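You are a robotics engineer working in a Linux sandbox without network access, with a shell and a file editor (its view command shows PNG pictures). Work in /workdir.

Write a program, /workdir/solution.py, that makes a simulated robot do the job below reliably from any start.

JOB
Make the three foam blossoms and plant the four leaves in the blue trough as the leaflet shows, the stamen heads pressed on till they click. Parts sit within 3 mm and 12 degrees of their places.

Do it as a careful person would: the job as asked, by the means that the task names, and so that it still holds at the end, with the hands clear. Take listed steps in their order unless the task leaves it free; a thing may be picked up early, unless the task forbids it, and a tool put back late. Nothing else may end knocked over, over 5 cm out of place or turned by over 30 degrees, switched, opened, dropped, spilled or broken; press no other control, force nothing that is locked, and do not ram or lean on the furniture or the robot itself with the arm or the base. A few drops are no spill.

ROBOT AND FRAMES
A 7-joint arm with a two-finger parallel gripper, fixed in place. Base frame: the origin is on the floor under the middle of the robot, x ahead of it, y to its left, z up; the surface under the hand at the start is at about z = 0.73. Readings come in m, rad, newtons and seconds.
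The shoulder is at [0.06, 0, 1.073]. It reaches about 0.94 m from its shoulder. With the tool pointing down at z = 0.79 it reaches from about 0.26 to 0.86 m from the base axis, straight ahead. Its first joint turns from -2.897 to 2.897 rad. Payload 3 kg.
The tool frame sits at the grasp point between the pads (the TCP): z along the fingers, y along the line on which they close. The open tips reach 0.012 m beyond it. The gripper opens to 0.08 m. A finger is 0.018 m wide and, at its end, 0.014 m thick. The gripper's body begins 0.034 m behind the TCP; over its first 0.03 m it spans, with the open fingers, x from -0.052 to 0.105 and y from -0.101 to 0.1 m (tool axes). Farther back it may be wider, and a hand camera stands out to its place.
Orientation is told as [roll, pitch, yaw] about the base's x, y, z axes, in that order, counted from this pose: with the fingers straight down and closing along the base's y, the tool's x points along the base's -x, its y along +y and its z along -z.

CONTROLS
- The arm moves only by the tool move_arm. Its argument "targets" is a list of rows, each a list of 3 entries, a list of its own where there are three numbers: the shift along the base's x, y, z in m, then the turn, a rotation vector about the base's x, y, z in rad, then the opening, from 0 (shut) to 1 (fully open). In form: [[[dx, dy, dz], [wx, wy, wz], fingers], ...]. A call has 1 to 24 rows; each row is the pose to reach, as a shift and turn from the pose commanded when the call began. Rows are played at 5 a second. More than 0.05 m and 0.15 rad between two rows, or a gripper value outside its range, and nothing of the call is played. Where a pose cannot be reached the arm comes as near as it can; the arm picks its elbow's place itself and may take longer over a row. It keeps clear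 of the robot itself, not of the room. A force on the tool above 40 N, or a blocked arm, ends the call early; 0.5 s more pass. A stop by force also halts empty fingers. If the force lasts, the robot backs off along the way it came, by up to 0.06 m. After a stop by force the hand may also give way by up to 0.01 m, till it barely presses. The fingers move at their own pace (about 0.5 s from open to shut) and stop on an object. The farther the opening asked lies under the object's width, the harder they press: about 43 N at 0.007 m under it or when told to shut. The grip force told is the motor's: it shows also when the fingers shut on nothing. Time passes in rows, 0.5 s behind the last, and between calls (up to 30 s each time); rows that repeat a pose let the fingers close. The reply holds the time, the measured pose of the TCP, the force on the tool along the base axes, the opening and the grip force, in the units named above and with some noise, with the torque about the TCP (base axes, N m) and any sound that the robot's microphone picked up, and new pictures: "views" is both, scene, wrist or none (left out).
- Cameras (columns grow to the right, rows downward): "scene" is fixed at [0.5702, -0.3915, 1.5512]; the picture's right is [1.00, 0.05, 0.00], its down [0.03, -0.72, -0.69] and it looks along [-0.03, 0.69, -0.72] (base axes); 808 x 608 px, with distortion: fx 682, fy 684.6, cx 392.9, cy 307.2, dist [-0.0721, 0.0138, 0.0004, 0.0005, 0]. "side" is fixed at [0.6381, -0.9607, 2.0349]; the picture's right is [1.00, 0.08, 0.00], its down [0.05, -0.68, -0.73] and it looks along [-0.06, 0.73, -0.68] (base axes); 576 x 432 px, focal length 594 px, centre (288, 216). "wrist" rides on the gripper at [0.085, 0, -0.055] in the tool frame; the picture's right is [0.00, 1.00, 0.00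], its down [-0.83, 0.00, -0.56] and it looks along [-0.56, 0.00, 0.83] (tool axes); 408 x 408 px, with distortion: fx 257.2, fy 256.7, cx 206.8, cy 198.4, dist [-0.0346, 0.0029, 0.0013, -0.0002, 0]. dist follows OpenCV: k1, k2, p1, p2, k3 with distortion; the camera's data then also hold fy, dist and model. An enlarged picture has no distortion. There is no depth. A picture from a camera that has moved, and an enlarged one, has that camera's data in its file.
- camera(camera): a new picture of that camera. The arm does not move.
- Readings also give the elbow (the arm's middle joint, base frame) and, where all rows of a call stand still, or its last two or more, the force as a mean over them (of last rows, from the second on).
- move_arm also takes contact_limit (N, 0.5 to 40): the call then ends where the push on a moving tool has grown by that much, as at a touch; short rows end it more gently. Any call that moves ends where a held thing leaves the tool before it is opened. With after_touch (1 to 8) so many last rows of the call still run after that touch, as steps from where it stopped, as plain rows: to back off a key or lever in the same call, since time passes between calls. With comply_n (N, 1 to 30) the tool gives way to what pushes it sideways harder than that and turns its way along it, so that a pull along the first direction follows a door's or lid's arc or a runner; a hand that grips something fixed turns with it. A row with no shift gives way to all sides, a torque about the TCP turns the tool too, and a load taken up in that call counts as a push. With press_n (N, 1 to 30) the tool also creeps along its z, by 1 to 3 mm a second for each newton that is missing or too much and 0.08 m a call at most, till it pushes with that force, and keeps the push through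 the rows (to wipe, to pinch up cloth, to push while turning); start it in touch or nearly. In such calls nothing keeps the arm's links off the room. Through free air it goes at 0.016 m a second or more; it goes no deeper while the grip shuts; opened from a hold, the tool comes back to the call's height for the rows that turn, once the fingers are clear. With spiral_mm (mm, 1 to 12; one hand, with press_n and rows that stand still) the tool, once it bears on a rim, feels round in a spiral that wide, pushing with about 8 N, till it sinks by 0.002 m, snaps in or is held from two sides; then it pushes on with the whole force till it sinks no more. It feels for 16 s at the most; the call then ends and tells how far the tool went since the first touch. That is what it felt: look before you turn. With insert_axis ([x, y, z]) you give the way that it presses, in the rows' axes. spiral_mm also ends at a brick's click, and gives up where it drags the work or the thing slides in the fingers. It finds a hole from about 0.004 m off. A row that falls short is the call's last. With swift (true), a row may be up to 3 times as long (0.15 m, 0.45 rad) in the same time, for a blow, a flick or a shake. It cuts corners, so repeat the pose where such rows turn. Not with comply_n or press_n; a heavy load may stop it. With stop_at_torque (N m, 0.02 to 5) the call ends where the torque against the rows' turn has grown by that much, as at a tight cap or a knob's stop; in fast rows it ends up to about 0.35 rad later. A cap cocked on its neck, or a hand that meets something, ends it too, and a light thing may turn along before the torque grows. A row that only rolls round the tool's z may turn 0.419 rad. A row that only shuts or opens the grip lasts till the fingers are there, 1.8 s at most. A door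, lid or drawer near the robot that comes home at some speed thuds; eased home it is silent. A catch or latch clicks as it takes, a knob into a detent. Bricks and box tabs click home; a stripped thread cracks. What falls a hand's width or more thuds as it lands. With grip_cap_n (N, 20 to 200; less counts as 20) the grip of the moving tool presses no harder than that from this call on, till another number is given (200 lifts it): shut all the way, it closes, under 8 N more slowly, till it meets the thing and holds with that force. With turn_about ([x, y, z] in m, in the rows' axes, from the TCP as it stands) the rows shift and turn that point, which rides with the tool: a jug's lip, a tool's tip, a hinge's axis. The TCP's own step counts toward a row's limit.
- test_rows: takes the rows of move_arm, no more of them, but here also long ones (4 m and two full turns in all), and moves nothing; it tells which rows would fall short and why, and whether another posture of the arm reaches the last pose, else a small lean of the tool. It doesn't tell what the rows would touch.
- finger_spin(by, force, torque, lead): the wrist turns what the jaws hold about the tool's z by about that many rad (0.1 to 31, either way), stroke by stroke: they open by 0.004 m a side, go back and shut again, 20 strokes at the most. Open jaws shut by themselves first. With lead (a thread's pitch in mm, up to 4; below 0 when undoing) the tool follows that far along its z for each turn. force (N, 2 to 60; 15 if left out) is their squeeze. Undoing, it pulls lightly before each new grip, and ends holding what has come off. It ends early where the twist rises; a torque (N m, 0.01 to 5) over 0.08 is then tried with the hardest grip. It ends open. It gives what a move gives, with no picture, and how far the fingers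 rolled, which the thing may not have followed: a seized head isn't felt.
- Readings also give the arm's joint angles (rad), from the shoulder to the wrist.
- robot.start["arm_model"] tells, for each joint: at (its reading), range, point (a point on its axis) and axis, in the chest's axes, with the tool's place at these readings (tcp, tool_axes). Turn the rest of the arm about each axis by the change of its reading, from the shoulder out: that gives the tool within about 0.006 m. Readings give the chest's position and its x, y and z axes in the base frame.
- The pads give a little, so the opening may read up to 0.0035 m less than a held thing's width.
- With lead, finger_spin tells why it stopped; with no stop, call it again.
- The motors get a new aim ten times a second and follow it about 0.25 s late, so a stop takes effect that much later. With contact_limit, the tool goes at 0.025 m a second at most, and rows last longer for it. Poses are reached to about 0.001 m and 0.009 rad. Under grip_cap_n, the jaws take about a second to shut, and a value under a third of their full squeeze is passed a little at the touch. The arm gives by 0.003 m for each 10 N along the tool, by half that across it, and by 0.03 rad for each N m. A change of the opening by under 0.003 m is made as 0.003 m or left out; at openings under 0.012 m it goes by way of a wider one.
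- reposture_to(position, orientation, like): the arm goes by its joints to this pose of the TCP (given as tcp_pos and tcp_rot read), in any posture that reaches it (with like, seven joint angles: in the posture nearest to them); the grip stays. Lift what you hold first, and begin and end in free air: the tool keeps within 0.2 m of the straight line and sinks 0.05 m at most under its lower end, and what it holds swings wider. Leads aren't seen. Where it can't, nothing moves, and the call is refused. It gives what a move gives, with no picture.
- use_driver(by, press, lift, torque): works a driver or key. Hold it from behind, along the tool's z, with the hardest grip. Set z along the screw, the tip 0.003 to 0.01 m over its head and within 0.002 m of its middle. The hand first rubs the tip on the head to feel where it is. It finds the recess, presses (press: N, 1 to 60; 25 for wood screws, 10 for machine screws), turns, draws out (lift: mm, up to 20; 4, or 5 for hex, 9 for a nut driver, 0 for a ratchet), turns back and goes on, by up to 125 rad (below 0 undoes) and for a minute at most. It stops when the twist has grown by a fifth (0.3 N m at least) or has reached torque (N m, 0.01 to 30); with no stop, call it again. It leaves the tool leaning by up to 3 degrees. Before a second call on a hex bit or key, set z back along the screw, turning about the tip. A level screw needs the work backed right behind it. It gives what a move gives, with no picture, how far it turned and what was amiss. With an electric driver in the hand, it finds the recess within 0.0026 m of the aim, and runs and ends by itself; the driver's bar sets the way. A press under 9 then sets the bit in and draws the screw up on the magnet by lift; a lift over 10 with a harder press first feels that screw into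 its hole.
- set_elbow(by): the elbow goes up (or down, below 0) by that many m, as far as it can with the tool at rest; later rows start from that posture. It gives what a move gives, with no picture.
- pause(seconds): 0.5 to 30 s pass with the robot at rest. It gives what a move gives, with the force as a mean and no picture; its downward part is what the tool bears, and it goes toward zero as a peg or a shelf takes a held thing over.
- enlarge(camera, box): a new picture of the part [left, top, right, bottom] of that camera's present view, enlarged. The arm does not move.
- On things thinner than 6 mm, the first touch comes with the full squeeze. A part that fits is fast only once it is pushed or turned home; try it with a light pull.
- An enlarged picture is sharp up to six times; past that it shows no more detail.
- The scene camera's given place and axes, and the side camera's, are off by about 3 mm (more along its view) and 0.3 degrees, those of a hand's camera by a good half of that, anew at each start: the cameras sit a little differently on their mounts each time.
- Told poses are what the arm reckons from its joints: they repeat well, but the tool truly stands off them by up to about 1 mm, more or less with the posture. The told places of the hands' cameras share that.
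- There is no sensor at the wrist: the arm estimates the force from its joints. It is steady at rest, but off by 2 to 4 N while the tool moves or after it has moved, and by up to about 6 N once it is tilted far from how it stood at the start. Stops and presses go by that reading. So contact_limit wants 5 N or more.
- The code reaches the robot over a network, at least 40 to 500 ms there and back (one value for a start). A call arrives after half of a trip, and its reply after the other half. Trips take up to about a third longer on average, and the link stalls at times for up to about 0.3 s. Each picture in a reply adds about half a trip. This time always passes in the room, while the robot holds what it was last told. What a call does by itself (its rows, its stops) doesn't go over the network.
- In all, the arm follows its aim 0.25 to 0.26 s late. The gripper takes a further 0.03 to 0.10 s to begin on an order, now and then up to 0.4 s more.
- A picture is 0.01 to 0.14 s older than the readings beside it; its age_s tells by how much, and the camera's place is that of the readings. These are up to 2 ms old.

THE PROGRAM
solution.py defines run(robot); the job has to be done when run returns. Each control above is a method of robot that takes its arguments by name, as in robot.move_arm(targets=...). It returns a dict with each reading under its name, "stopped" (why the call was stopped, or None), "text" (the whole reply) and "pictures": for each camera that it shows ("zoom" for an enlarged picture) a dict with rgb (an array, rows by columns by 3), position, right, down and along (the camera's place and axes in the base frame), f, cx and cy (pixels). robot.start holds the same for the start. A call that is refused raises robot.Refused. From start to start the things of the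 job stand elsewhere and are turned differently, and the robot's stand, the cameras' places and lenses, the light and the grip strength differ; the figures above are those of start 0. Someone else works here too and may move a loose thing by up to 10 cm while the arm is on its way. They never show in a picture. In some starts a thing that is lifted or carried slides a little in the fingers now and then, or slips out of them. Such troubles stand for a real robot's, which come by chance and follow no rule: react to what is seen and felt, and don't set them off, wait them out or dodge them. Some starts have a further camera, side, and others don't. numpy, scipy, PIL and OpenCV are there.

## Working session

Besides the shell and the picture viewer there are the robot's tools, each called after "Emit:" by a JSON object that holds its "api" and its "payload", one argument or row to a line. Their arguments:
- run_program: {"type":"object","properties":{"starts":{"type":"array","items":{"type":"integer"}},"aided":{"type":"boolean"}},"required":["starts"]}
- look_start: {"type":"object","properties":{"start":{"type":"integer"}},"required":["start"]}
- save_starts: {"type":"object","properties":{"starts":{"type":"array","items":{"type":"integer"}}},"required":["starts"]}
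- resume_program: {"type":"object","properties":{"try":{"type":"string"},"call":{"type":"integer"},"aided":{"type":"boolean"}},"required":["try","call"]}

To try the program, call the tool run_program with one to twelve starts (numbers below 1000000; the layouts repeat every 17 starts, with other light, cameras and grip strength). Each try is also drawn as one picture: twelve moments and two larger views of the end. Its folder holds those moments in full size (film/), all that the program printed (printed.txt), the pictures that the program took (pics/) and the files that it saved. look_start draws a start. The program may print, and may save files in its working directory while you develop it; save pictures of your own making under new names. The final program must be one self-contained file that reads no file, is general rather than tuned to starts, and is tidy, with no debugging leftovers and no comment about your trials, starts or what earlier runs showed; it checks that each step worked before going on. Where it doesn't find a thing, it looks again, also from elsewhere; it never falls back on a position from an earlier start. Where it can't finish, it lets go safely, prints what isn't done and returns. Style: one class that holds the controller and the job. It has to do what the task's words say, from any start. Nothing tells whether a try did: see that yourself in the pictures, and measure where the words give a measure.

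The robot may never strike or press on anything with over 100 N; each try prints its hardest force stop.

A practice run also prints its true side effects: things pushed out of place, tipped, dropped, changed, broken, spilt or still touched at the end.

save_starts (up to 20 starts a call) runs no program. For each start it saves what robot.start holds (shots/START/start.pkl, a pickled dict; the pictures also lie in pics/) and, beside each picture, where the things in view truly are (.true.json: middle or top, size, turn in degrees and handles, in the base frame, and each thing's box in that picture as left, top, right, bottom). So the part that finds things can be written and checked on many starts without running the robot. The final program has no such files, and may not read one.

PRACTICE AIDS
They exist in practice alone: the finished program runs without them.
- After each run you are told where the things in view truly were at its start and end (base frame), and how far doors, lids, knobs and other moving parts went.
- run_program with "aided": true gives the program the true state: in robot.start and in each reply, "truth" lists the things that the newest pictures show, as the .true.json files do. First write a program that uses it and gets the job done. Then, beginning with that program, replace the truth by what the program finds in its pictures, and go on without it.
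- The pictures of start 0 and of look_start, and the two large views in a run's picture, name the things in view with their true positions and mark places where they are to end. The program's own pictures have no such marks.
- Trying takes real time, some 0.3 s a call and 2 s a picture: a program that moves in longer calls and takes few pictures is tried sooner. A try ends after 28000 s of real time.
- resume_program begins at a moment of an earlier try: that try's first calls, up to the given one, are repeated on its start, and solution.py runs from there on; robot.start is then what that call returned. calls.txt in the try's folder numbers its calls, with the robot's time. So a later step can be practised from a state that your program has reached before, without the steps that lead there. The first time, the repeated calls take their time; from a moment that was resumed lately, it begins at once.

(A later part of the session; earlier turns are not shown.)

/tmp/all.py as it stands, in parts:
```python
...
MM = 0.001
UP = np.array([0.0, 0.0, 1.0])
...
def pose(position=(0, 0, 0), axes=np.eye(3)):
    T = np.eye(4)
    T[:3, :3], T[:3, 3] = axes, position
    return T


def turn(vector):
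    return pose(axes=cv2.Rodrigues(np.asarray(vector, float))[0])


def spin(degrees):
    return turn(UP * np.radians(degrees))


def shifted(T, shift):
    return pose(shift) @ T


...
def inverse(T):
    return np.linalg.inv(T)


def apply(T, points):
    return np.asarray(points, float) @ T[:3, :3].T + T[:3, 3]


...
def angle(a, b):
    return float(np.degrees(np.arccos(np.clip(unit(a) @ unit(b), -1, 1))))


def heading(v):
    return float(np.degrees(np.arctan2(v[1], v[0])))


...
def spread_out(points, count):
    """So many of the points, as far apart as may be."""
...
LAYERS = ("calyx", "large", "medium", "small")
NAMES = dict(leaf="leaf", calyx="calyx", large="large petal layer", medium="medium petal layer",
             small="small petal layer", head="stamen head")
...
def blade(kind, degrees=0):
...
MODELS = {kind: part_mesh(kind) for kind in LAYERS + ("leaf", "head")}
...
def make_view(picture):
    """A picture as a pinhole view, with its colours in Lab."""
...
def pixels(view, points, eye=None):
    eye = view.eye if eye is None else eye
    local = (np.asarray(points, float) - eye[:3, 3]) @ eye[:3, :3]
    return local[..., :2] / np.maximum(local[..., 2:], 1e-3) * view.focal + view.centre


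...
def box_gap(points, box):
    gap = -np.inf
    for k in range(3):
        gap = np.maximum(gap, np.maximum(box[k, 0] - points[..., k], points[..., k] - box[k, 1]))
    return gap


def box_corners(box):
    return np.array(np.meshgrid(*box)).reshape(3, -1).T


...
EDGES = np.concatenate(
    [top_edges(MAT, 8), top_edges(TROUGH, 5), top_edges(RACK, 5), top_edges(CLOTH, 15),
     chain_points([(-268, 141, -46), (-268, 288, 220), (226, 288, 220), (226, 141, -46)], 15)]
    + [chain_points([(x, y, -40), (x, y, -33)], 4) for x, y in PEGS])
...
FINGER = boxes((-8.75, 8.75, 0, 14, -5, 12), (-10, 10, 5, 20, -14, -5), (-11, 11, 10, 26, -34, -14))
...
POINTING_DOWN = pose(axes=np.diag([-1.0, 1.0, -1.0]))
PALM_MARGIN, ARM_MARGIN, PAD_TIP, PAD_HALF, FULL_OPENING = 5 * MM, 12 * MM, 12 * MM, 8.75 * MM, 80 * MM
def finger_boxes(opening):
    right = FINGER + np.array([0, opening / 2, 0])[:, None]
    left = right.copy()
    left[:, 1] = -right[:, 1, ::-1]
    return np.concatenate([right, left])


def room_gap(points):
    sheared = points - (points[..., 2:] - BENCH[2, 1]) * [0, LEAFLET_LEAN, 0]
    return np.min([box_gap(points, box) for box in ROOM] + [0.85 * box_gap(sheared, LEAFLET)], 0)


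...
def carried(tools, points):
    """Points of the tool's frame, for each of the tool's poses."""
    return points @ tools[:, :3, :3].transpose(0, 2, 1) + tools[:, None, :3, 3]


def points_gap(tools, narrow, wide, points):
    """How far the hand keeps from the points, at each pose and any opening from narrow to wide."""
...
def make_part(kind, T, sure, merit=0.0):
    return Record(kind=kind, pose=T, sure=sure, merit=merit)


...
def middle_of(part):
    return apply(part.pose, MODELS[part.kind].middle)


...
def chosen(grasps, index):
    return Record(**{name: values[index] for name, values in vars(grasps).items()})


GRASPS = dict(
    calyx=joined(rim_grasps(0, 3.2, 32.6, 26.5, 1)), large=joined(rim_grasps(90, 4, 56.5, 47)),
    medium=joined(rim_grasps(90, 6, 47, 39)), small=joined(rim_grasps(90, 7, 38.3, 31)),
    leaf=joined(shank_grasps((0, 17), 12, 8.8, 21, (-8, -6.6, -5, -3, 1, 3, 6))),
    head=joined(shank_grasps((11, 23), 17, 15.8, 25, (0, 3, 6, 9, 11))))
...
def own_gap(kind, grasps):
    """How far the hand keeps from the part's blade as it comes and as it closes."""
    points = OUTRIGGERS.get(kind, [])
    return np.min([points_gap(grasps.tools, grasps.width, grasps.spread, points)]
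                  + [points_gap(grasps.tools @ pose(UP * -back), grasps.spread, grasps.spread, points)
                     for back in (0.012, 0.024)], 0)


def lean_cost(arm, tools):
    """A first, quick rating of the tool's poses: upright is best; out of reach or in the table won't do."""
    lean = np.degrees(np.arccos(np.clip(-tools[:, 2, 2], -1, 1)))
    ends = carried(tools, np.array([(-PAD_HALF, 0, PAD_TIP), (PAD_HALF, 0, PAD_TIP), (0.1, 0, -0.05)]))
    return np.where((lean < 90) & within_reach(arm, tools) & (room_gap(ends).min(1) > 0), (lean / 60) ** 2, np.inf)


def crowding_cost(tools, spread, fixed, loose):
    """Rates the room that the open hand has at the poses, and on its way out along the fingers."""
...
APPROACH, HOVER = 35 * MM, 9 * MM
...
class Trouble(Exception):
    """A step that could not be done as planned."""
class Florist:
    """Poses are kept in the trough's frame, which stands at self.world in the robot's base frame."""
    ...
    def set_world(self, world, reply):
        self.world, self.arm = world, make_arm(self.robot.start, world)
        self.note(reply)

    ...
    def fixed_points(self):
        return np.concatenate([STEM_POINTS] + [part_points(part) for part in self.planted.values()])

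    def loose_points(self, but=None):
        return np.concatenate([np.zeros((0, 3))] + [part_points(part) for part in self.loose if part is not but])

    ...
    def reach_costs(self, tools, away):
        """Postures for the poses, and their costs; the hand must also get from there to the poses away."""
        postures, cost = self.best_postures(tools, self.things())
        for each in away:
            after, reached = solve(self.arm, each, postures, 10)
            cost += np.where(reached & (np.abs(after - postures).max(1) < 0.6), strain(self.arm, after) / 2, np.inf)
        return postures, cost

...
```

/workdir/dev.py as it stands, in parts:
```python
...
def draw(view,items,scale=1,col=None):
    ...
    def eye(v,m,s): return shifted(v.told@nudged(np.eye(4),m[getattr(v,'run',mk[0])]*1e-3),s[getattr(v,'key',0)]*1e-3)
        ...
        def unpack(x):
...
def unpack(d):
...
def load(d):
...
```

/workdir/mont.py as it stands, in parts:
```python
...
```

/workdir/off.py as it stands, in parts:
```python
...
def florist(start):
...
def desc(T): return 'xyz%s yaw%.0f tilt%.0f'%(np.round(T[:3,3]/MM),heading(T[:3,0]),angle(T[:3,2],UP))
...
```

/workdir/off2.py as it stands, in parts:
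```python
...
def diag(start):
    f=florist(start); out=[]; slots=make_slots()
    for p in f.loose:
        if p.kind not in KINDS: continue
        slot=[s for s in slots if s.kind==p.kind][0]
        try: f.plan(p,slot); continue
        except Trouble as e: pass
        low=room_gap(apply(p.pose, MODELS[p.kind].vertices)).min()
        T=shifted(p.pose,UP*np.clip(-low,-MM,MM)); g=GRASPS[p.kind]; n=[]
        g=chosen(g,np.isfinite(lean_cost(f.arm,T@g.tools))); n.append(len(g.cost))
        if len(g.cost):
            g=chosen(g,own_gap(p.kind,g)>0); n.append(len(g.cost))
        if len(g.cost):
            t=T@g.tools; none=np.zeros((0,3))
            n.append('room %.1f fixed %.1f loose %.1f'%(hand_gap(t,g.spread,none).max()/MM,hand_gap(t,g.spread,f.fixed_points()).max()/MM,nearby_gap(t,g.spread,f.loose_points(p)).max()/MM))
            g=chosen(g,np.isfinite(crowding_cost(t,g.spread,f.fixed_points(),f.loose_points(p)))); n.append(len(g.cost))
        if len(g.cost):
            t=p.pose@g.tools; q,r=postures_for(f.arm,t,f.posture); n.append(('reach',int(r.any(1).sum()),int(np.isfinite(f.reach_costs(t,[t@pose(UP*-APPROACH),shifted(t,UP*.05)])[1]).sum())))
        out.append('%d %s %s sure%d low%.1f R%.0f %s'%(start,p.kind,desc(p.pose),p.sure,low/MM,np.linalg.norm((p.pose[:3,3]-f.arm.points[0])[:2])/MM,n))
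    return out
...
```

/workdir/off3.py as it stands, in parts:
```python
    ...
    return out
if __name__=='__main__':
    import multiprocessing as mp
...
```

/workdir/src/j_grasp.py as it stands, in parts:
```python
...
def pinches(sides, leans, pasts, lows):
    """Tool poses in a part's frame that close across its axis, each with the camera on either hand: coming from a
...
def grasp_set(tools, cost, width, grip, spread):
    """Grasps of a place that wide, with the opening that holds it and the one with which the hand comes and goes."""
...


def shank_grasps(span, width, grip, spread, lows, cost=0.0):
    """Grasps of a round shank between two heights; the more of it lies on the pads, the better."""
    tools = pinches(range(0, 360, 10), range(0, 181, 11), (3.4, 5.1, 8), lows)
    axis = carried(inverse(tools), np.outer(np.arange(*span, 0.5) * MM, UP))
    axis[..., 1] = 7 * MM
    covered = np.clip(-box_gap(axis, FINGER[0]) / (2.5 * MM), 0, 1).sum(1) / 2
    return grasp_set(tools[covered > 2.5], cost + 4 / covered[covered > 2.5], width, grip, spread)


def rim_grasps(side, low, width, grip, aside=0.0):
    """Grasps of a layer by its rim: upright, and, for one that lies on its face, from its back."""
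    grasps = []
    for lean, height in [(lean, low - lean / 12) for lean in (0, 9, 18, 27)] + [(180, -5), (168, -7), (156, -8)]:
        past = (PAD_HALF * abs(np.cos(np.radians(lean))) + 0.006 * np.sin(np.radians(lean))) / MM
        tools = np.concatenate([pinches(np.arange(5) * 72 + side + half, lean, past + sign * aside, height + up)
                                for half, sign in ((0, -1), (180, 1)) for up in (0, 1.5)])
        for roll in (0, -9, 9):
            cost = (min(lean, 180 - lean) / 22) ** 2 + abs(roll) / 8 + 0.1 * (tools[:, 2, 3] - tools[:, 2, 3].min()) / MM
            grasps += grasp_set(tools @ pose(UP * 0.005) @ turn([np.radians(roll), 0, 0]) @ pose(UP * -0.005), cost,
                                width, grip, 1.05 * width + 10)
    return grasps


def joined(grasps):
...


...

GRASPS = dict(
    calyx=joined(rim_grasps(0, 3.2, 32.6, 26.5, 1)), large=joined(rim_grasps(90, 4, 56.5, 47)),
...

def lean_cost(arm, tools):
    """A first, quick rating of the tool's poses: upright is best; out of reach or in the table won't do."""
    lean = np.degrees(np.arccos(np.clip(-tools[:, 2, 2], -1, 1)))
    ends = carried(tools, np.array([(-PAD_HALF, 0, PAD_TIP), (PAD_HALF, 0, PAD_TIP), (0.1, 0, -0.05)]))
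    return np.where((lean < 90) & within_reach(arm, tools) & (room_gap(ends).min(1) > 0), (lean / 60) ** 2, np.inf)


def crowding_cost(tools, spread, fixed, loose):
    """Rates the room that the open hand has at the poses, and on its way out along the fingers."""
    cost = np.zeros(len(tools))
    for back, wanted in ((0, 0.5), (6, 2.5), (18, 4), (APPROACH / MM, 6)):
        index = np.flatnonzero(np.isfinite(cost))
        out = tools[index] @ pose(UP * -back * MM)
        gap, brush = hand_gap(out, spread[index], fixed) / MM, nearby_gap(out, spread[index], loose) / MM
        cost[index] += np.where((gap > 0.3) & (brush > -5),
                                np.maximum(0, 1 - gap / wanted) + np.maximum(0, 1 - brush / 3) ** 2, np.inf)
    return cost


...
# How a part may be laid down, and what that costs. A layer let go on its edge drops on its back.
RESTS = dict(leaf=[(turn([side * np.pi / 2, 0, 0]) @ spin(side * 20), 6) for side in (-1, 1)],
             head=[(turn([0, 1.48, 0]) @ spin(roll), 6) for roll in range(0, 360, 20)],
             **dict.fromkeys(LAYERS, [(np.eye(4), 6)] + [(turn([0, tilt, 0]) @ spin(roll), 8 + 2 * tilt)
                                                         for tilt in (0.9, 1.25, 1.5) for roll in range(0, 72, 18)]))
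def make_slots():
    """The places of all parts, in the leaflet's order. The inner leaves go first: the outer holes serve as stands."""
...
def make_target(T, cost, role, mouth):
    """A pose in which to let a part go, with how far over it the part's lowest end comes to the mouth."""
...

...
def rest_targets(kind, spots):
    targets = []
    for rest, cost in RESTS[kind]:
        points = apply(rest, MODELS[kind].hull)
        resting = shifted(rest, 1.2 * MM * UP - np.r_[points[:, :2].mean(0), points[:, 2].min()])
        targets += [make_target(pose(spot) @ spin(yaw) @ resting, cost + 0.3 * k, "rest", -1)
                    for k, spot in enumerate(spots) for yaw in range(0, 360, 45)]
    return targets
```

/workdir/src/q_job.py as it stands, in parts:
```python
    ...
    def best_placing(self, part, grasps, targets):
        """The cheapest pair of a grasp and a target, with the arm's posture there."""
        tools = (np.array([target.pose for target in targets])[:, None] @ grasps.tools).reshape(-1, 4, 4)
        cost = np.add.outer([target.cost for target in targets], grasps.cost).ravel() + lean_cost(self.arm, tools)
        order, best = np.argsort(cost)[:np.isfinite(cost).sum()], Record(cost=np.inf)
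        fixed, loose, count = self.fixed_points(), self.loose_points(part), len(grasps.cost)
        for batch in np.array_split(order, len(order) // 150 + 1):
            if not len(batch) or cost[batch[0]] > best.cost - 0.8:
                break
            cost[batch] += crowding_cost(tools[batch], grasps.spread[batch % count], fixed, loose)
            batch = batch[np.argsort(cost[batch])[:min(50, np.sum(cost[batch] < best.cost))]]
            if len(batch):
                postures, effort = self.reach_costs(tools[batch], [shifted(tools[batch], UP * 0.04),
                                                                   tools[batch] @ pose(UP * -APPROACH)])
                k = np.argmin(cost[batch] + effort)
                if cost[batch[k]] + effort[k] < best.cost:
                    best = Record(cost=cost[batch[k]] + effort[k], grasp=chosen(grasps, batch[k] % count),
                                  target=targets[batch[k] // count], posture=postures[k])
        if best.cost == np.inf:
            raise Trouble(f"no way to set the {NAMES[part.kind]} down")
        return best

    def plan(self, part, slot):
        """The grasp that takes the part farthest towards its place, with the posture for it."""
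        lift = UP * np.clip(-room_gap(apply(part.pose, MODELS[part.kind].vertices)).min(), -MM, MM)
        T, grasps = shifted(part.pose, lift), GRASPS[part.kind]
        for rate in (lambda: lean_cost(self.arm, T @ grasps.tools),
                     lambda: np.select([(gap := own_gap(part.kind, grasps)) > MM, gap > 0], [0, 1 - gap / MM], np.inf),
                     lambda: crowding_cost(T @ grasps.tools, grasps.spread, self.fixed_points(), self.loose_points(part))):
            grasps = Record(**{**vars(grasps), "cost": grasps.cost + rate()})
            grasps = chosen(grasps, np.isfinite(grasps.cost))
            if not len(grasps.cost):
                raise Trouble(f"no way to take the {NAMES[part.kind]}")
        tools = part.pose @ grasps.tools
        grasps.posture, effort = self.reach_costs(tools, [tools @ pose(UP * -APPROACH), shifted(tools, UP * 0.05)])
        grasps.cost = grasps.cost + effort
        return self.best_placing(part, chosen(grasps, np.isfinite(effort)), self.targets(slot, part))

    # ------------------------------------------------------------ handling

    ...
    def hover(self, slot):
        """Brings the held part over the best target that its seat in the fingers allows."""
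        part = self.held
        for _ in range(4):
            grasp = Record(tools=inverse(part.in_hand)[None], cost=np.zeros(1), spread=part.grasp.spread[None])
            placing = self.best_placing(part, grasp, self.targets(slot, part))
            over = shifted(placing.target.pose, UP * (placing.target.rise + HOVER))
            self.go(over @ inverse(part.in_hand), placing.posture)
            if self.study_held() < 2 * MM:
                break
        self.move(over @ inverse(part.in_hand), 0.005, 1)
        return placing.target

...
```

```bash
cd /workdir && cat > off4.py <<'E'
from off import *
f=florist(0); f.loose=[]; side=1
rest=turn([side*np.pi/2,0,0])@spin(side*20); V=apply(rest,MODELS['leaf'].vertices)
T=pose([.1,-.12,-.04])@shifted(rest,-UP*V[:,2].min()); print(desc(T))
g=GRASPS['leaf']; g=chosen(g,np.isfinite(lean_cost(f.arm,T@g.tools))); og=own_gap('leaf',g); g=chosen(g,og>0); og=og[og>0]
cc=crowding_cost(T@g.tools,g.spread,f.fixed_points(),np.zeros((0,3))); ok=np.isfinite(cc); g=chosen(g,ok); og=og[ok]; cc=cc[ok]
corners=np.concatenate([box_corners(b) for b in finger_boxes(.012)[[0,3]]]); low=carried(g.tools,corners)[...,2].min(1)
seen=set()
for k in np.argsort(g.cost+cc):
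    G=g.tools[k]; key=(round(angle(G[:3,2],-UP)),round(low[k]/MM,1))
    if key in seen: continue
    seen.add(key); print('theta %.0f low %.1f side %.0f'%(key[0],low[k]/MM,heading(-G[:3,2])),'cost %.2f own %.1f crowd %.2f'%(g.cost[k],og[k]/MM,cc[k]),np.round(G[:3,3]/MM,1))
E
python off4.py
```

```text
xyz[ 100. -120.  -33.] yaw0 tilt90
theta 99 low -6.6 side 70 cost 0.33 own 1.0 crowd 0.00 [2.8 7.6 2.8]
theta 88 low -5.0 side 70 cost 0.34 own 1.0 crowd 0.00 [2.5 6.8 4.2]
theta 77 low -6.6 side 70 cost 0.38 own 0.8 crowd 0.00 [2.9 8.  4.6]
theta 99 low -8.0 side 70 cost 0.38 own 2.4 crowd 0.00 [2.8 7.6 1.4]
theta 88 low -6.6 side 70 cost 0.40 own 2.6 crowd 0.00 [2.5 6.8 2.6]
theta 77 low -8.0 side 70 cost 0.43 own 2.1 crowd 0.00 [2.9 8.  3.2]
theta 88 low -8.0 side 70 cost 0.46 own 4.0 crowd 0.00 [2.5 6.8 1.2]
theta 66 low -8.0 side 70 cost 0.47 own 0.3 crowd 0.00 [3.2 8.9 4.9]
theta 110 low -8.0 side 70 cost 0.47 own 0.1 crowd 0.48 [3.1 8.6 1.9]
```

```bash
cd /workdir && python - <<'E'
import re
s=open('src/j_grasp.py').read()
old=s[s.index('def shank_grasps'):s.index('def rim_grasps')]
new='''def shank_grasps(span, width, grip, spread, lows):
    """Grasps of a round shank between two heights; the more of it lies on the pads, the better."""
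    tools = pinches(range(0, 360, 10), range(0, 181, 11), (2.2, 3.6, 5.1, 8), lows)
    axis = carried(inverse(tools), np.outer(np.arange(*span, 0.5) * MM, UP))
    axis[..., 1] = 7 * MM
    covered = np.clip(-box_gap(axis, FINGER[0]) / (3.5 * MM), 0, 1).sum(1) / 2
    return grasp_set(tools[covered > 1.8], 5 / covered[covered > 1.8], width, grip, spread)


def face_grasps(place, pasts, asides, width, grip, spread):
    """Grasps that close along the z of a place, from all round it, the tips reaching so far past it."""
    tools = np.array([place @ spin(side) @ turn([np.pi / 2, 0, 0]) @ pose((aside * MM, 0, past * MM - PAD_TIP)) @ spin(flip)
                      for side in range(0, 360, 10) for past in pasts for aside in asides for flip in (0, 180)])
    return grasp_set(tools, 1 + np.abs(inverse(tools) @ place)[:, 0, 3] / 0.01, width, grip, spread)


def blade_grasps():
    """Grasps of the leaf by the faces of its blade."""
    places = [pose(np.array([radius, 0, height]) * MM) @ turn([0, -np.radians(slope), 0])
              for radius, height, slope in ((17, 19, 23), (27, 22.5, 16), (37, 24.5, 8))]
    return [each for place in places for each in face_grasps(place, (-2, 2), (0,), 3.5, 0, 16)]


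'''
s=s.replace(old,new)
old=s[s.index('GRASPS = dict('):s.index('def lean_cost')]
new='''def clear_of(kind, grasps):
    """Those grasps with which the fingers keep off the rest of the part as they come and as they close."""
    points = spread_out(MODELS[kind].points, 200)
    gap = np.concatenate([
        np.min([points_gap(some.tools @ pose(UP * -back), some.spread if back else some.width + 2 * MM, some.spread, points)
                for back in (0, 0.012, 0.024)], 0)
        for some in (chosen(grasps, slice(first, first + 500)) for first in range(0, len(grasps.cost), 500))])
    grasps.cost = grasps.cost + np.maximum(0, 1 - gap / MM)
    return chosen(grasps, gap > 0)


GRASPS = dict(
    calyx=joined(rim_grasps(0, 3.2, 32.6, 26.5, 1)), large=joined(rim_grasps(90, 4, 56.5, 47)),
    medium=joined(rim_grasps(90, 6, 47, 39)), small=joined(rim_grasps(90, 7, 38.3, 31)),
    leaf=clear_of("leaf", joined(shank_grasps((0, 17), 12, 8.8, 21, (-8, -6.6, -5, -3, 1, 3, 6)) + blade_grasps())),
    head=joined(shank_grasps((11, 23), 17, 14.8, 25, (0, 3, 6, 9, 11))
                + face_grasps(pose(UP * 12.3 * MM), (2.5, 3.8), (-6, -3, 0, 3, 6), 24.6, 22.5, 32)))


'''
s=s.replace(old,new)
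s=s.replace('''RESTS = dict(leaf=[(turn([side * np.pi / 2, 0, 0]) @ spin(side * 20), 6) for side in (-1, 1)],
             head=[(turn([0, 1.48, 0]) @ spin(roll), 6) for roll in range(0, 360, 20)],
             **dict.fromkeys(LAYERS, [(np.eye(4), 6)] + [(turn([0, tilt, 0]) @ spin(roll), 8 + 2 * tilt)''','''RESTS = dict(leaf=[(turn([side * np.pi / 2, 0, 0]) @ spin(side * roll), 3 - roll / 7) for side in (-1, 1)
                   for roll in (20, 10, 0)],
             head=[(turn([0, 1.48, 0]) @ spin(roll), 0) for roll in range(0, 360, 20)],
             **dict.fromkeys(LAYERS, [(np.eye(4), 0)] + [(turn([0, tilt, 0]) @ spin(roll), 2 + 2 * tilt)''')
s=s.replace('''        resting = shifted(rest, 1.2 * MM * UP - np.r_[points[:, :2].mean(0), points[:, 2].min()])
        targets += [make_target(pose(spot) @ spin(yaw) @ resting, cost + 0.3 * k, "rest", -1)
                    for k, spot in enumerate(spots) for yaw in range(0, 360, 45)]''','''        resting = shifted(rest, -np.r_[points[:, :2].mean(0), points[:, 2].min()])
        targets += [make_target(pose(spot + UP * drop * MM) @ spin(yaw) @ resting, 12 + cost + 0.3 * k + drop / 2, "rest", -1)
                    for k, spot in enumerate(spots) for yaw in range(0, 360, 60) for drop in (1.2, 5)]''')
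open('src/j_grasp.py','w').write(s)
s=open('src/q_job.py').read()
s=s.replace('''                     lambda: np.select([(gap := own_gap(part.kind, grasps)) > MM, gap > 0], [0, 1 - gap / MM], np.inf),
''','')
open('src/q_job.py','w').write(s)
E
cat > off.py <<'E'
from dev import *
class Fake:
    def __init__(s,start): s.start=pickle.load(open(f'/workdir/shots/{start%17}/start.pkl','rb'))
def florist(start):
    w,L=pickle.load(open('/workdir/layouts.pkl','rb'))[start]
    f=Florist(Fake(start)); f.set_world(w,f.robot.start); f.loose=[Record(**q) for q in L]; return f
def desc(T): return 'xyz%s yaw%.0f tilt%.0f'%(np.round(T[:3,3]/MM),heading(T[:3,0]),angle(T[:3,2],UP))
def one(start):
    f=florist(start); out=[]; slots=make_slots(); n=0
    for k,p in enumerate(f.loose):
        if p.kind not in KINDS: continue
        ss=[s for s in slots if s.kind==p.kind]; slot=ss[n%len(ss)]; n+=1; t=time.time(); T0=p.pose; txt='%d %s %s'%(start,p.kind,desc(p.pose)); worst=0
        f.planted={s.name:make_part(s.kind,s.pose,True) for s in slots[:slots.index(slot)]}
        keep=f.loose; done={s.kind for s in slots[:slots.index(ss[0])]}; f.loose=[q for q in keep if q.kind not in done]
        for step in range(4):
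            try:
                r=f.plan(p,slot); G=r.grasp.tools; worst=max(worst,r.cost)
                txt+=' -> %s z%.1f c%.1f th%.0f ln%.0f w%.0f'%(r.target.role,r.target.pose[2,3]/MM,r.cost,angle(G[:3,2],-UP),angle((p.pose@G)[:3,2],-UP),r.grasp.width/MM)
            except Trouble as e: txt+=' !! %s'%e; worst=99; break
            if r.target.role=='home': break
            p.pose=r.target.pose
            if r.target.role=='rest':
                if p.kind=='leaf': sd=np.sign(p.pose[2,1]); p.pose=p.pose@spin(sd*20-np.degrees(np.arcsin(p.pose[2,0]))*sd)
                p.pose=shifted(p.pose,-UP*room_gap(apply(p.pose,MODELS[p.kind].vertices)).min())
        p.pose=T0; f.loose=keep
        if worst>LIM or time.time()-t>15: out.append(txt+' %.0fs'%(time.time()-t))
    return out
if __name__=='__main__':
    import multiprocessing as mp
    KINDS=sys.argv[1].split(','); LIM=float(sys.argv[2]); print({k:len(g.cost) for k,g in GRASPS.items()})
    for r in mp.Pool(2).imap(one,list(map(int,sys.argv[3:])) or range(17)):
        if r: print('\n'.join(r),flush=True)
E
export OMP_NUM_THREADS=1 OPENBLAS_NUM_THREADS=1; time python -c "import dev"; time python off.py leaf,head 0 0 10
```

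```text
{'calyx': 840, 'large': 840, 'medium': 840, 'small': 840, 'leaf': 7352, 'head': 20232}
0 leaf xyz[ 248. -196.  -25.] yaw-74 tilt172 !! no way to set the leaf down 7s
0 leaf xyz[ 192. -220.  -40.] yaw-19 tilt90 -> stand z5.6 c7.4 th77 ln13 w12 -> home z0.0 c2.1 th0 ln0 w12 2s
0 leaf xyz[ 405. -190.  -40.] yaw90 tilt90 -> stand z5.6 c7.7 th77 ln13 w12 -> home z0.0 c1.9 th0 ln0 w12 1s
0 leaf xyz[234.  66. -34.] yaw109 tilt90 -> rest z-31.8 c14.9 th93 ln32 w4 -> stand z7.2 c8.2 th66 ln24 w12 -> home z0.0 c1.3 th0 ln0 w12 2s
0 head xyz[290. -14. -33.] yaw-23 tilt88 -> home z83.5 c4.2 th88 ln0 w17 1s
0 head xyz[226. -68. -34.] yaw7 tilt85 -> rest z-32.9 c14.8 th90 ln6 w25 -> home z65.5 c2.8 th77 ln8 w17 1s
0 head xyz[381.  17. -39.] yaw69 tilt88 !! no way to take the stamen head 0s
10 leaf xyz[ 217. -154.  -27.] yaw-121 tilt43 -> stand z0.5 c4.4 th44 ln3 w12 -> home z0.0 c0.9 th0 ln0 w12 1s
10 leaf xyz[271. 103. -34.] yaw-88 tilt90 -> rest z-31.8 c14.8 th85 ln19 w4 -> rest z-31.8 c13.6 th99 ln9 w12 -> stand z5.6 c7.4 th77 ln13 w12 -> home z0.0 c2.1 th0 ln0 w12 4s
10 leaf xyz[ 367. -206.  -39.] yaw-10 tilt93 -> stand z5.6 c7.5 th77 ln16 w12 -> home z0.0 c2.0 th0 ln0 w12 2s
10 leaf xyz[219. 114. -34.] yaw-86 tilt90 -> rest z-32.0 c15.7 th84 ln28 w4 -> stand z7.2 c10.1 th77 ln13 w12 -> home z0.0 c2.6 th0 ln0 w12 1s
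10 head xyz[224. -42. -34.] yaw-28 tilt86 !! no way to take the stamen head 0s
10 head xyz[ 290. -144.  -34.] yaw-11 tilt84 -> home z65.5 c2.7 th66 ln19 w17 1s
10 head xyz[392.  -2. -40.] yaw49 tilt66 !! no way to take the stamen head 0s
real	0m1.752s
user	0m1.679s
sys	0m0.072s

real	0m15.495s
user	0m24.181s
sys	0m0.383s
```

```bash
cd /workdir && cat > chk10.py <<'E'
from off import *
ims=[]
for s,pt in ((0,(381,17)),(10,(224,-42)),(10,(392,-2)),(0,(248,-196))):
    o=load('runs/019_start%d'%s); f=florist(s); p=min(f.loose,key=lambda p:np.linalg.norm(p.pose[:2,3]/MM-pt))
    st=min(o['sets'],key=lambda st:np.linalg.norm(st['point']-middle_of(p))); print(desc(p.pose),np.round(p.pose[:3,2],2),st['point'],heading(p.pose[:3,3]-f.arm.points[0]))
    for v in st['views']:
        v=unpack(v); im=draw(v,[(MODELS[p.kind],p.pose)])
        for q in pixels(v,EDGES).astype(int): cv2.circle(im,tuple(q.tolist()),1,(255,255,0),-1)
        ims.append(im)
cv2.imwrite('v/a.png',cv2.resize(np.vstack([np.hstack(ims[::2]),np.hstack(ims[1::2])]),None,fx=.85,fy=.85))
E
python chk10.py
```

```text
xyz[381.  17. -39.] yaw69 tilt88 [ 0.94 -0.35  0.03] [ 0.3932  0.0143 -0.0398] 57.47547323433389
xyz[224. -42. -34.] yaw-28 tilt86 [0.62 0.78 0.08] [ 0.2294 -0.0358 -0.0276] 65.40814124220795
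xyz[392.  -2. -40.] yaw49 tilt66 [-0.88  0.27  0.4 ] [ 0.3804  0.001  -0.0329] 56.13984963053009
xyz[ 248. -196.  -25.] yaw-74 tilt172 [ 0.05 -0.13 -0.99] [ 0.2549 -0.2196 -0.028 ] 57.30398662757397
```

View /workdir/v/a.png

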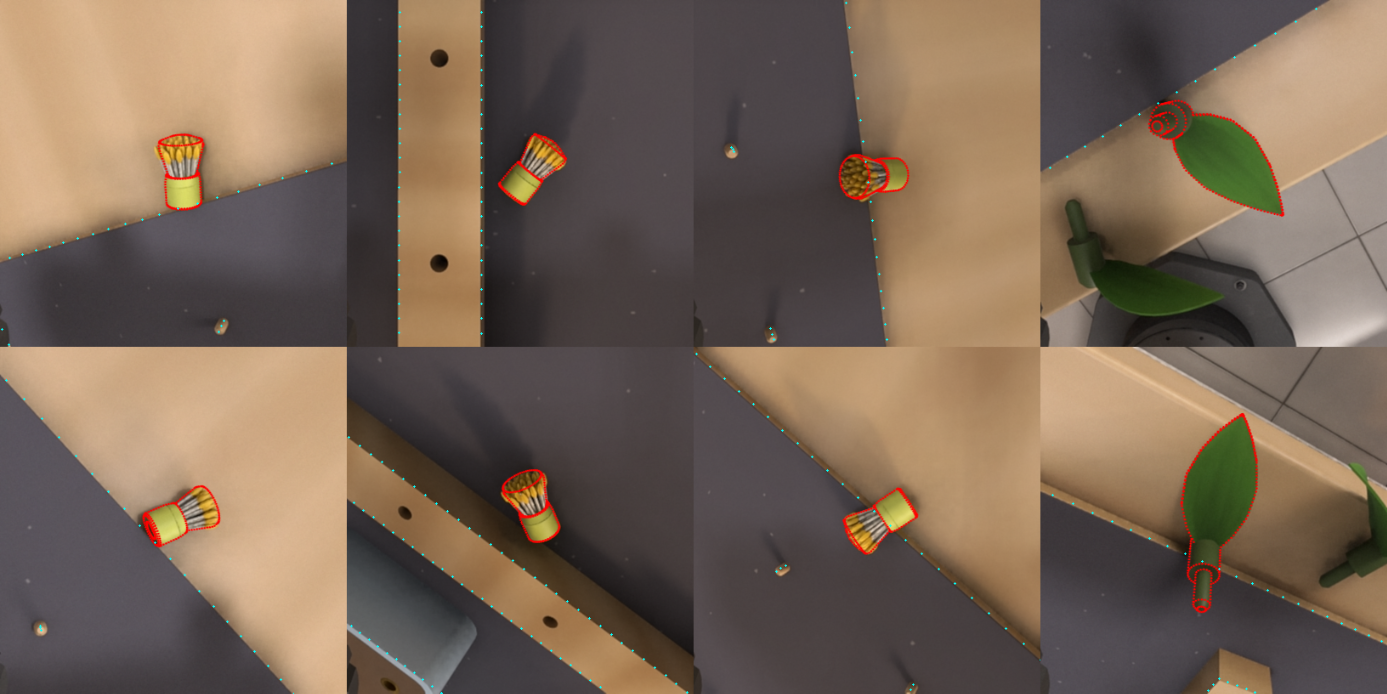

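```bash
cd /workdir && cat > off4.py <<'E'
from off import *
def rough(kind,T):
    core=apply(T,MODELS[kind].hull); mid=apply(T,[0,0,.0145])
    turns=np.array([spin(yaw)@POINTING_DOWN@turn([roll,pitch,0]) for yaw in range(0,360,10) for roll in np.linspace(-.36,.36,7) for pitch in np.linspace(-.75,.75,11)])
    turns[:,:3,3]=mid
    tools=(turns[:,None]@np.array([pose((x*MM,0,z*MM-PAD_TIP)) for x in (-6,-3,0,3,6) for z in (0,1,2,3.5,5)])).reshape(-1,4,4)
    return tools,core,mid
for s,pt in ((0,(381,17)),(10,(224,-42)),(10,(392,-2)),(15,(377,25)),(5,(240,-10))):
    t0=time.time(); f=florist(s); p=min(f.loose,key=lambda p:np.linalg.norm(p.pose[:2,3]/MM-pt))
    tools,core,mid=rough('head',p.pose); tools=tools[np.isfinite(lean_cost(f.arm,tools))]
    local=(core-tools[:,None,:3,3])@tools[:,:3,:3]; on=(np.abs(local[...,0])<PAD_HALF-MM)&(local[...,2]<PAD_TIP-MM)
    lo,hi=np.where(on,local[...,1],1).min(1),np.where(on,local[...,1],-1).max(1)
    short=np.maximum(local[...,1].max(1)-hi,lo-local[...,1].min(1))/MM
    tools[:,:3,3]+=tools[:,:3,1]*((lo+hi)/2)[:,None]; w=hi-lo
    m=((mid-tools[:,None,:3,3])@tools[:,:3,:3])[:,0]; past=(PAD_TIP-m[:,2])/MM
    ok=short<1.5; tools,w,short,past,m=tools[ok],w[ok],short[ok],past[ok],m[ok]
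    c=crowding_cost(tools,w+5*MM,f.fixed_points(),f.loose_points(p)); ok=np.isfinite(c); tools,w,short,past,c,m=tools[ok],w[ok],short[ok],past[ok],c[ok],m[ok]
    k=np.argsort(short+c-past/2)[:300]; e=f.reach_costs(tools[k],[tools[k]@pose(UP*-APPROACH),shifted(tools[k],UP*.05)])[1] if len(k) else np.zeros(0)
    print(s,pt,len(c),np.isfinite(e).sum(),'%.1fs'%(time.time()-t0))
    for i,ee in list(zip(k[np.isfinite(e)],e[np.isfinite(e)]))[:4]: print('   w%.1f short%.1f past%.1f aside%.0f crowd%.1f eff%.1f psi%.0f lean%.0f'%(w[i]/MM,short[i],past[i],m[i,0]/MM,c[i],ee,angle(tools[i,:3,1],p.pose[:3,2]),angle(tools[i,:3,2],-UP)))
E
python off4.py
```

```text
0 (381, 17) 86 86 0.5s
   w24.9 short0.0 past2.0 aside6 crowd0.0 eff0.4 psi168 lean27
   w24.9 short0.0 past2.0 aside-6 crowd0.0 eff0.7 psi12 lean27
   w25.4 short0.1 past2.0 aside-6 crowd0.0 eff0.6 psi20 lean27
   w25.4 short0.1 past2.0 aside6 crowd0.0 eff0.4 psi160 lean27
10 (224, -42) 1104 300 2.2s
   w25.4 short0.0 past5.0 aside-3 crowd0.0 eff0.3 psi39 lean17
   w25.4 short0.0 past5.0 aside3 crowd0.0 eff0.5 psi141 lean17
   w25.4 short0.0 past5.0 aside-3 crowd0.0 eff0.4 psi141 lean17
   w25.4 short0.0 past5.0 aside6 crowd0.0 eff0.5 psi141 lean17
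10 (392, -2) 606 295 0.8s
   w25.2 short0.0 past5.0 aside-6 crowd0.0 eff0.6 psi160 lean44
   w25.6 short0.0 past5.0 aside-6 crowd0.0 eff0.6 psi153 lean27
   w25.6 short0.0 past5.0 aside6 crowd0.0 eff0.3 psi27 lean27
   w25.2 short0.0 past5.0 aside-6 crowd0.0 eff0.7 psi162 lean44
15 (377, 25) 1154 300 1.3s
   w25.7 short0.0 past3.5 aside-6 crowd0.0 eff0.6 psi29 lean35
   w25.4 short0.0 past3.5 aside-6 crowd0.0 eff0.5 psi20 lean35
   w24.4 short0.0 past3.5 aside-6 crowd0.0 eff3.1 psi47 lean19
   w25.7 short0.0 past3.5 aside6 crowd0.0 eff0.3 psi152 lean19
5 (240, -10) 1095 300 2.7s
   w23.7 short0.0 past5.0 aside-3 crowd0.0 eff0.2 psi50 lean17
   w23.7 short0.0 past5.0 aside-0 crowd0.0 eff0.2 psi130 lean26
   w25.0 short0.0 past5.0 aside-3 crowd0.0 eff0.2 psi41 lean9
   w23.7 short0.0 past5.0 aside-3 crowd0.0 eff0.3 psi50 lean17
```

```bash
cd /workdir && python - <<'E'
s=open('src/j_grasp.py').read()
old=s[s.index('def face_grasps'):s.index('def rim_grasps')]
new='''def blade_grasps():
    """Grasps of the leaf by the faces of its blade, from all round."""
    tools = [pose(np.array([radius, 0, height]) * MM) @ turn([0, -np.radians(slope), 0]) @ spin(side)
             @ turn([np.pi / 2, 0, 0]) @ pose(UP * (past * MM - PAD_TIP)) @ spin(flip)
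             for radius, height, slope in ((17, 19, 23), (27, 22.5, 16), (37, 24.5, 8)) for side in range(0, 360, 10)
             for past in (-2, 2) for flip in (0, 180)]
    return grasp_set(np.array(tools), 1, 3.5, 0, 16)


def rough_grasps(kind, T):
    """Pinches at any slant with the part's widest places on the pads: good enough to move it where there is room."""
    points = MODELS[kind].hull
    turns = np.array([spin(yaw) @ POINTING_DOWN @ turn([roll, pitch, 0]) for yaw in range(0, 360, 10)
                      for roll in np.linspace(-0.36, 0.36, 7) for pitch in np.linspace(-0.75, 0.75, 11)])
    tools = inverse(pose(axes=T[:3, :3])) @ turns
    local = points @ tools[:, :3, :3]
    ends = [np.average(local, 1, np.exp(side * local[..., 1:2] / (0.4 * MM)) * np.ones(3)) for side in (-1, 1)]
    span, middle = np.abs(ends[1] - ends[0]) / MM, (ends[0] + ends[1]) / 2
    skew, grasps = np.hypot(span[:, 0], span[:, 2]) / span[:, 1], []
    for aside in (-6, -3, 0, 3, 6):
        for past in (1.5, 2.5, 4, 6):
            margin = np.minimum(PAD_HALF / MM - abs(aside) - span[:, 0] / 2, past - span[:, 2] / 2)
            good = (margin > 0) & (skew < 0.5)
            placed = tools[good]
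            placed[:, :3, 3] = np.einsum("nij,nj->ni", placed[:, :3, :3], middle[good] + [aside * MM, 0, past * MM - PAD_TIP])
            width = span[good, 1] + 0.8
            grasps += grasp_set(placed, 4 * skew[good] + 3 / (1 + margin[good]), width, 0.86 * width, width + 6)
    return joined(grasps)


'''
s=s.replace(old,new)
s=s.replace('''(-8, -6.6, -5, -3, 1, 3, 6)) + blade_grasps())),
    head=joined(shank_grasps((11, 23), 17, 14.8, 25, (0, 3, 6, 9, 11))
                + face_grasps(pose(UP * 12.3 * MM), (2.5, 3.8), (-6, -3, 0, 3, 6), 24.6, 22.5, 32)))''','''(-17, -14, -11, -8, -6.6, -5, -3, 1, 3, 6))
                                 + blade_grasps())),
    head=joined(shank_grasps((11, 23), 17, 14.8, 25, (0, 3, 6, 9, 11))))''')
open('src/j_grasp.py','w').write(s)
s=open('src/q_job.py').read()
old=s[s.index('    def plan('):s.index('    # ------------------------------------------------------------ handling')]
new='''    def possible(self, part, grasps):
        """Those of the grasps for which there is room and reach, with their postures and costs."""
        lift = UP * np.clip(-room_gap(apply(part.pose, MODELS[part.kind].vertices)).min(), -MM, MM)
        grasps = rated(grasps, lean_cost(self.arm, shifted(part.pose, lift) @ grasps.tools))
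        grasps = rated(grasps, crowding_cost(shifted(part.pose, lift) @ grasps.tools, grasps.spread,
                                             self.fixed_points(), self.loose_points(part)))
        grasps = chosen(grasps, np.argsort(grasps.cost)[:600])
        if not len(grasps.cost):
            return grasps
        tools = part.pose @ grasps.tools
        grasps.posture, effort = self.reach_costs(tools, [tools @ pose(UP * -APPROACH), shifted(tools, UP * 0.05)])
        return rated(grasps, effort)

    def plan(self, part, slot):
        """The grasp that takes the part farthest towards its place, with the posture for it."""
        targets = self.targets(slot, part)
        placing = self.best_placing(part, self.possible(part, GRASPS[part.kind]), targets)
        if not placing and part.kind != "leaf":
            placing = self.best_placing(part, self.possible(part, rough_grasps(part.kind, part.pose)),
                                        [target for target in targets if target.role == "rest"])
        if not placing:
            raise Trouble(f"no way to take the {NAMES[part.kind]}")
        return placing

'''
s=s.replace(old,new)
s=s.replace('''        if best.cost == np.inf:
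            raise Trouble(f"no way to set the {NAMES[part.kind]} down")
        return best
''','''        return best if best.cost < np.inf else None
''')
s=s.replace('''            placing = self.best_placing(part, grasp, self.targets(slot, part))
''','''            placing = self.best_placing(part, grasp, self.targets(slot, part))
            if not placing:
                raise Trouble(f"no way to set the {NAMES[part.kind]} down")
''')
open('src/q_job.py','w').write(s)
s=open('src/j_grasp.py').read()
s=s.replace('''def clear_of(''','''def rated(grasps, cost):
    """The grasps with a further cost, less those for which it is endless."""
    return chosen(Record(**{**vars(grasps), "cost": grasps.cost + cost}), np.isfinite(cost))


def clear_of(''')
s=s.replace('''    grasps.cost = grasps.cost + np.maximum(0, 1 - gap / MM)
    return chosen(grasps, gap > 0)
''','''    return rated(grasps, np.where(gap > 0, np.maximum(0, 1 - gap / MM), np.inf))
''')
s=s.replace('''        index = np.flatnonzero(np.isfinite(cost))
''','''        index = np.flatnonzero(np.isfinite(cost))
        if not len(index):
            break
''')
open('src/j_grasp.py','w').write(s)
E
export OMP_NUM_THREADS=1 OPENBLAS_NUM_THREADS=1; time python off.py leaf,head 11
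```

```text
{'calyx': 840, 'large': 840, 'medium': 840, 'small': 840, 'leaf': 11798, 'head': 19512}
0 leaf xyz[ 248. -196.  -25.] yaw-74 tilt172 !! no way to take the leaf 5s
0 leaf xyz[234.  66. -34.] yaw109 tilt90 -> rest z-31.8 c14.9 th93 ln32 w4 -> stand z7.2 c8.2 th66 ln24 w12 -> home z0.0 c1.3 th0 ln0 w12 2s
0 head xyz[226. -68. -34.] yaw7 tilt85 -> rest z-32.9 c13.8 th85 ln0 w25 -> home z65.5 c2.8 th77 ln8 w17 3s
0 head xyz[381.  17. -39.] yaw69 tilt88 -> rest z-32.8 c14.8 th99 ln35 w26 -> rest z-32.8 c15.4 th132 ln47 w17 -> rest z-32.8 c14.8 th121 ln36 w17 -> rest z-32.8 c14.6 th110 ln25 w17 1s
1 leaf xyz[333. 148. -27.] yaw-174 tilt160 -> rest z-32.0 c15.4 th132 ln30 w12 -> stand z7.2 c7.5 th77 ln13 w12 -> home z0.0 c1.8 th0 ln0 w12 2s
2 leaf xyz[386.  76. -38.] yaw36 tilt96 -> rest z-31.8 c14.1 th87 ln10 w4 -> stand z5.6 c7.9 th77 ln16 w12 -> home z0.0 c1.1 th0 ln0 w12 5s
2 leaf xyz[291.  88. -33.] yaw49 tilt86 -> rest z-32.0 c13.9 th88 ln3 w12 -> stand z7.2 c7.5 th77 ln13 w12 -> home z0.0 c0.8 th0 ln0 w12 3s
3 leaf xyz[284. 160. -40.] yaw-157 tilt90 !! no way to take the leaf 0s
4 leaf xyz[ 231. -208.  -27.] yaw11 tilt148 -> rest z-32.0 c15.5 th143 ln8 w12 -> stand z7.2 c8.0 th77 ln13 w12 -> home z0.0 c0.8 th0 ln0 w12 4s
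4 leaf xyz[222. 147. -40.] yaw-4 tilt72 !! no way to take the leaf 0s
4 head xyz[374.  -5. -32.] yaw53 tilt107 -> rest z-32.9 c14.9 th99 ln9 w17 -> rest z-32.8 c14.6 th99 ln17 w17 -> home z65.5 c3.6 th88 ln10 w17 1s
5 leaf xyz[ 304. -199.  -25.] yaw28 tilt160 !! no way to take the leaf 6s
5 head xyz[240. -10. -35.] yaw-47 tilt76 -> rest z-32.9 c14.0 th82 ln7 w26 -> home z65.5 c2.5 th44 ln41 w17 3s
6 leaf xyz[204. 121. -33.] yaw-82 tilt92 -> rest z-32.0 c19.7 th85 ln20 w4 -> stand z8.6 c8.3 th66 ln24 w12 -> home z0.0 c1.1 th0 ln0 w12 3s
6 leaf xyz[248. 144. -39.] yaw-59 tilt73 !! no way to take the leaf 0s
6 head xyz[395. -25. -38.] yaw-63 tilt88 -> rest z-32.8 c14.0 th110 ln22 w17 -> rest z-32.8 c14.0 th99 ln14 w17 -> home z65.5 c2.7 th77 ln8 w17 2s
7 leaf xyz[205.  99. -27.] yaw19 tilt44 !! no way to take the leaf 0s
7 leaf xyz[319.  75. -31.] yaw129 tilt90 -> rest z-31.8 c13.8 th99 ln9 w12 -> stand z5.6 c7.8 th77 ln13 w12 -> home z0.0 c1.2 th0 ln0 w12 3s
8 leaf xyz[253. 130. -35.] yaw-73 tilt53 !! no way to take the leaf 0s
9 leaf xyz[393.  78. -28.] yaw84 tilt172 !! no way to take the leaf 5s
9 leaf xyz[ 204. -166.  -33.] yaw-136 tilt90 -> rest z-31.8 c14.1 th85 ln6 w4 -> stand z5.6 c7.8 th77 ln13 w12 -> home z0.0 c2.1 th0 ln0 w12 4s
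9 leaf xyz[285. 106. -34.] yaw-71 tilt89 -> rest z-31.8 c14.2 th85 ln5 w4 -> stand z5.6 c7.8 th77 ln13 w12 -> home z0.0 c1.9 th0 ln0 w12 3s
9 leaf xyz[238. 146. -40.] yaw-48 tilt75 -> rest z-31.8 c14.3 th82 ln10 w4 -> stand z7.2 c12.8 th77 ln13 w12 -> stand z0.5 c4.0 th22 ln22 w12 -> home z0.0 c2.1 th11 ln11 w12 3s
10 leaf xyz[271. 103. -34.] yaw-88 tilt90 -> rest z-31.8 c14.8 th85 ln19 w4 -> rest z-31.8 c13.6 th99 ln9 w12 -> stand z5.6 c7.4 th77 ln13 w12 -> home z0.0 c2.1 th0 ln0 w12 4s
10 leaf xyz[219. 114. -34.] yaw-86 tilt90 -> rest z-32.0 c15.7 th84 ln28 w4 -> stand z7.2 c10.1 th77 ln13 w12 -> home z0.0 c2.6 th0 ln0 w12 1s
10 head xyz[224. -42. -34.] yaw-28 tilt86 -> rest z-32.9 c13.8 th82 ln9 w26 -> rest z-32.9 c14.6 th110 ln25 w17 -> rest z-32.9 c13.8 th99 ln14 w17 -> rest z-32.9 c13.5 th99 ln14 w17 3s
10 head xyz[392.  -2. -40.] yaw49 tilt66 -> rest z-33.0 c14.6 th82 ln27 w26 -> home z65.5 c2.4 th66 ln19 w17 2s
11 leaf xyz[367. 148. -26.] yaw137 tilt160 !! no way to take the leaf 0s
11 leaf xyz[262. 178. -39.] yaw-135 tilt90 !! no way to take the leaf 0s
12 leaf xyz[328.  95. -31.] yaw168 tilt91 -> rest z-31.8 c13.7 th99 ln8 w12 -> stand z5.6 c7.7 th77 ln13 w12 -> home z0.0 c1.8 th0 ln0 w12 3s
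13 leaf xyz[321.  85. -32.] yaw-123 tilt90 -> rest z-31.8 c14.7 th80 ln19 w4 -> stand z5.6 c7.8 th77 ln13 w12 -> home z0.0 c2.0 th0 ln0 w12 2s
14 leaf xyz[275. 117. -35.] yaw165 tilt84 -> rest z-28.7 c20.5 th110 ln27 w12 -> stand z7.2 c8.4 th66 ln24 w12 -> stand z0.5 c4.1 th22 ln22 w12 -> home z0.0 c0.9 th0 ln0 w12 4s
14 leaf xyz[317. 114. -35.] yaw-78 tilt90 -> rest z-31.8 c14.3 th82 ln11 w4 -> stand z5.6 c7.9 th77 ln16 w12 -> home z0.0 c0.9 th0 ln0 w12 4s
14 leaf xyz[ 221. -209.  -40.] yaw-99 tilt90 -> rest z-31.8 c14.0 th88 ln8 w12 -> stand z7.2 c9.4 th66 ln24 w12 -> home z0.0 c1.3 th0 ln0 w12 2s
15 head xyz[377.  25. -33.] yaw152 tilt105 -> rest z-32.9 c14.3 th90 ln27 w26 -> home z65.5 c3.6 th77 ln13 w17 2s
real	1m45.370s
user	3m13.789s
sys	0m3.538s
```

```bash
cd /workdir && cat > chk11.py <<'E'
from off import *
ims=[]
for s in (3,4,6,7,8,11):
    f=florist(s); v=make_view(f.robot.start['pictures']['scene']); v.eye=inverse(f.world)@v.told
    im=draw(v,[(MODELS[p.kind],p.pose) for p in f.loose if p.kind=='leaf'],3)
    for q in ((pixels(v,EDGES)+.5)*3).astype(int): cv2.circle(im,tuple(q.tolist()),2,(255,255,0),-1)
    c=(pixels(v,[.28,.17,-.02])*3).astype(int); im=np.pad(im,((300,300),(300,300),(0,0)))
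    ims.append(im[c[1]+50:c[1]+500,c[0]+50:c[0]+550])
cv2.imwrite('v/a.png',np.vstack([np.hstack(ims[:3]),np.hstack(ims[3:])]))
E
python chk11.py
```

```text
(no output)
```

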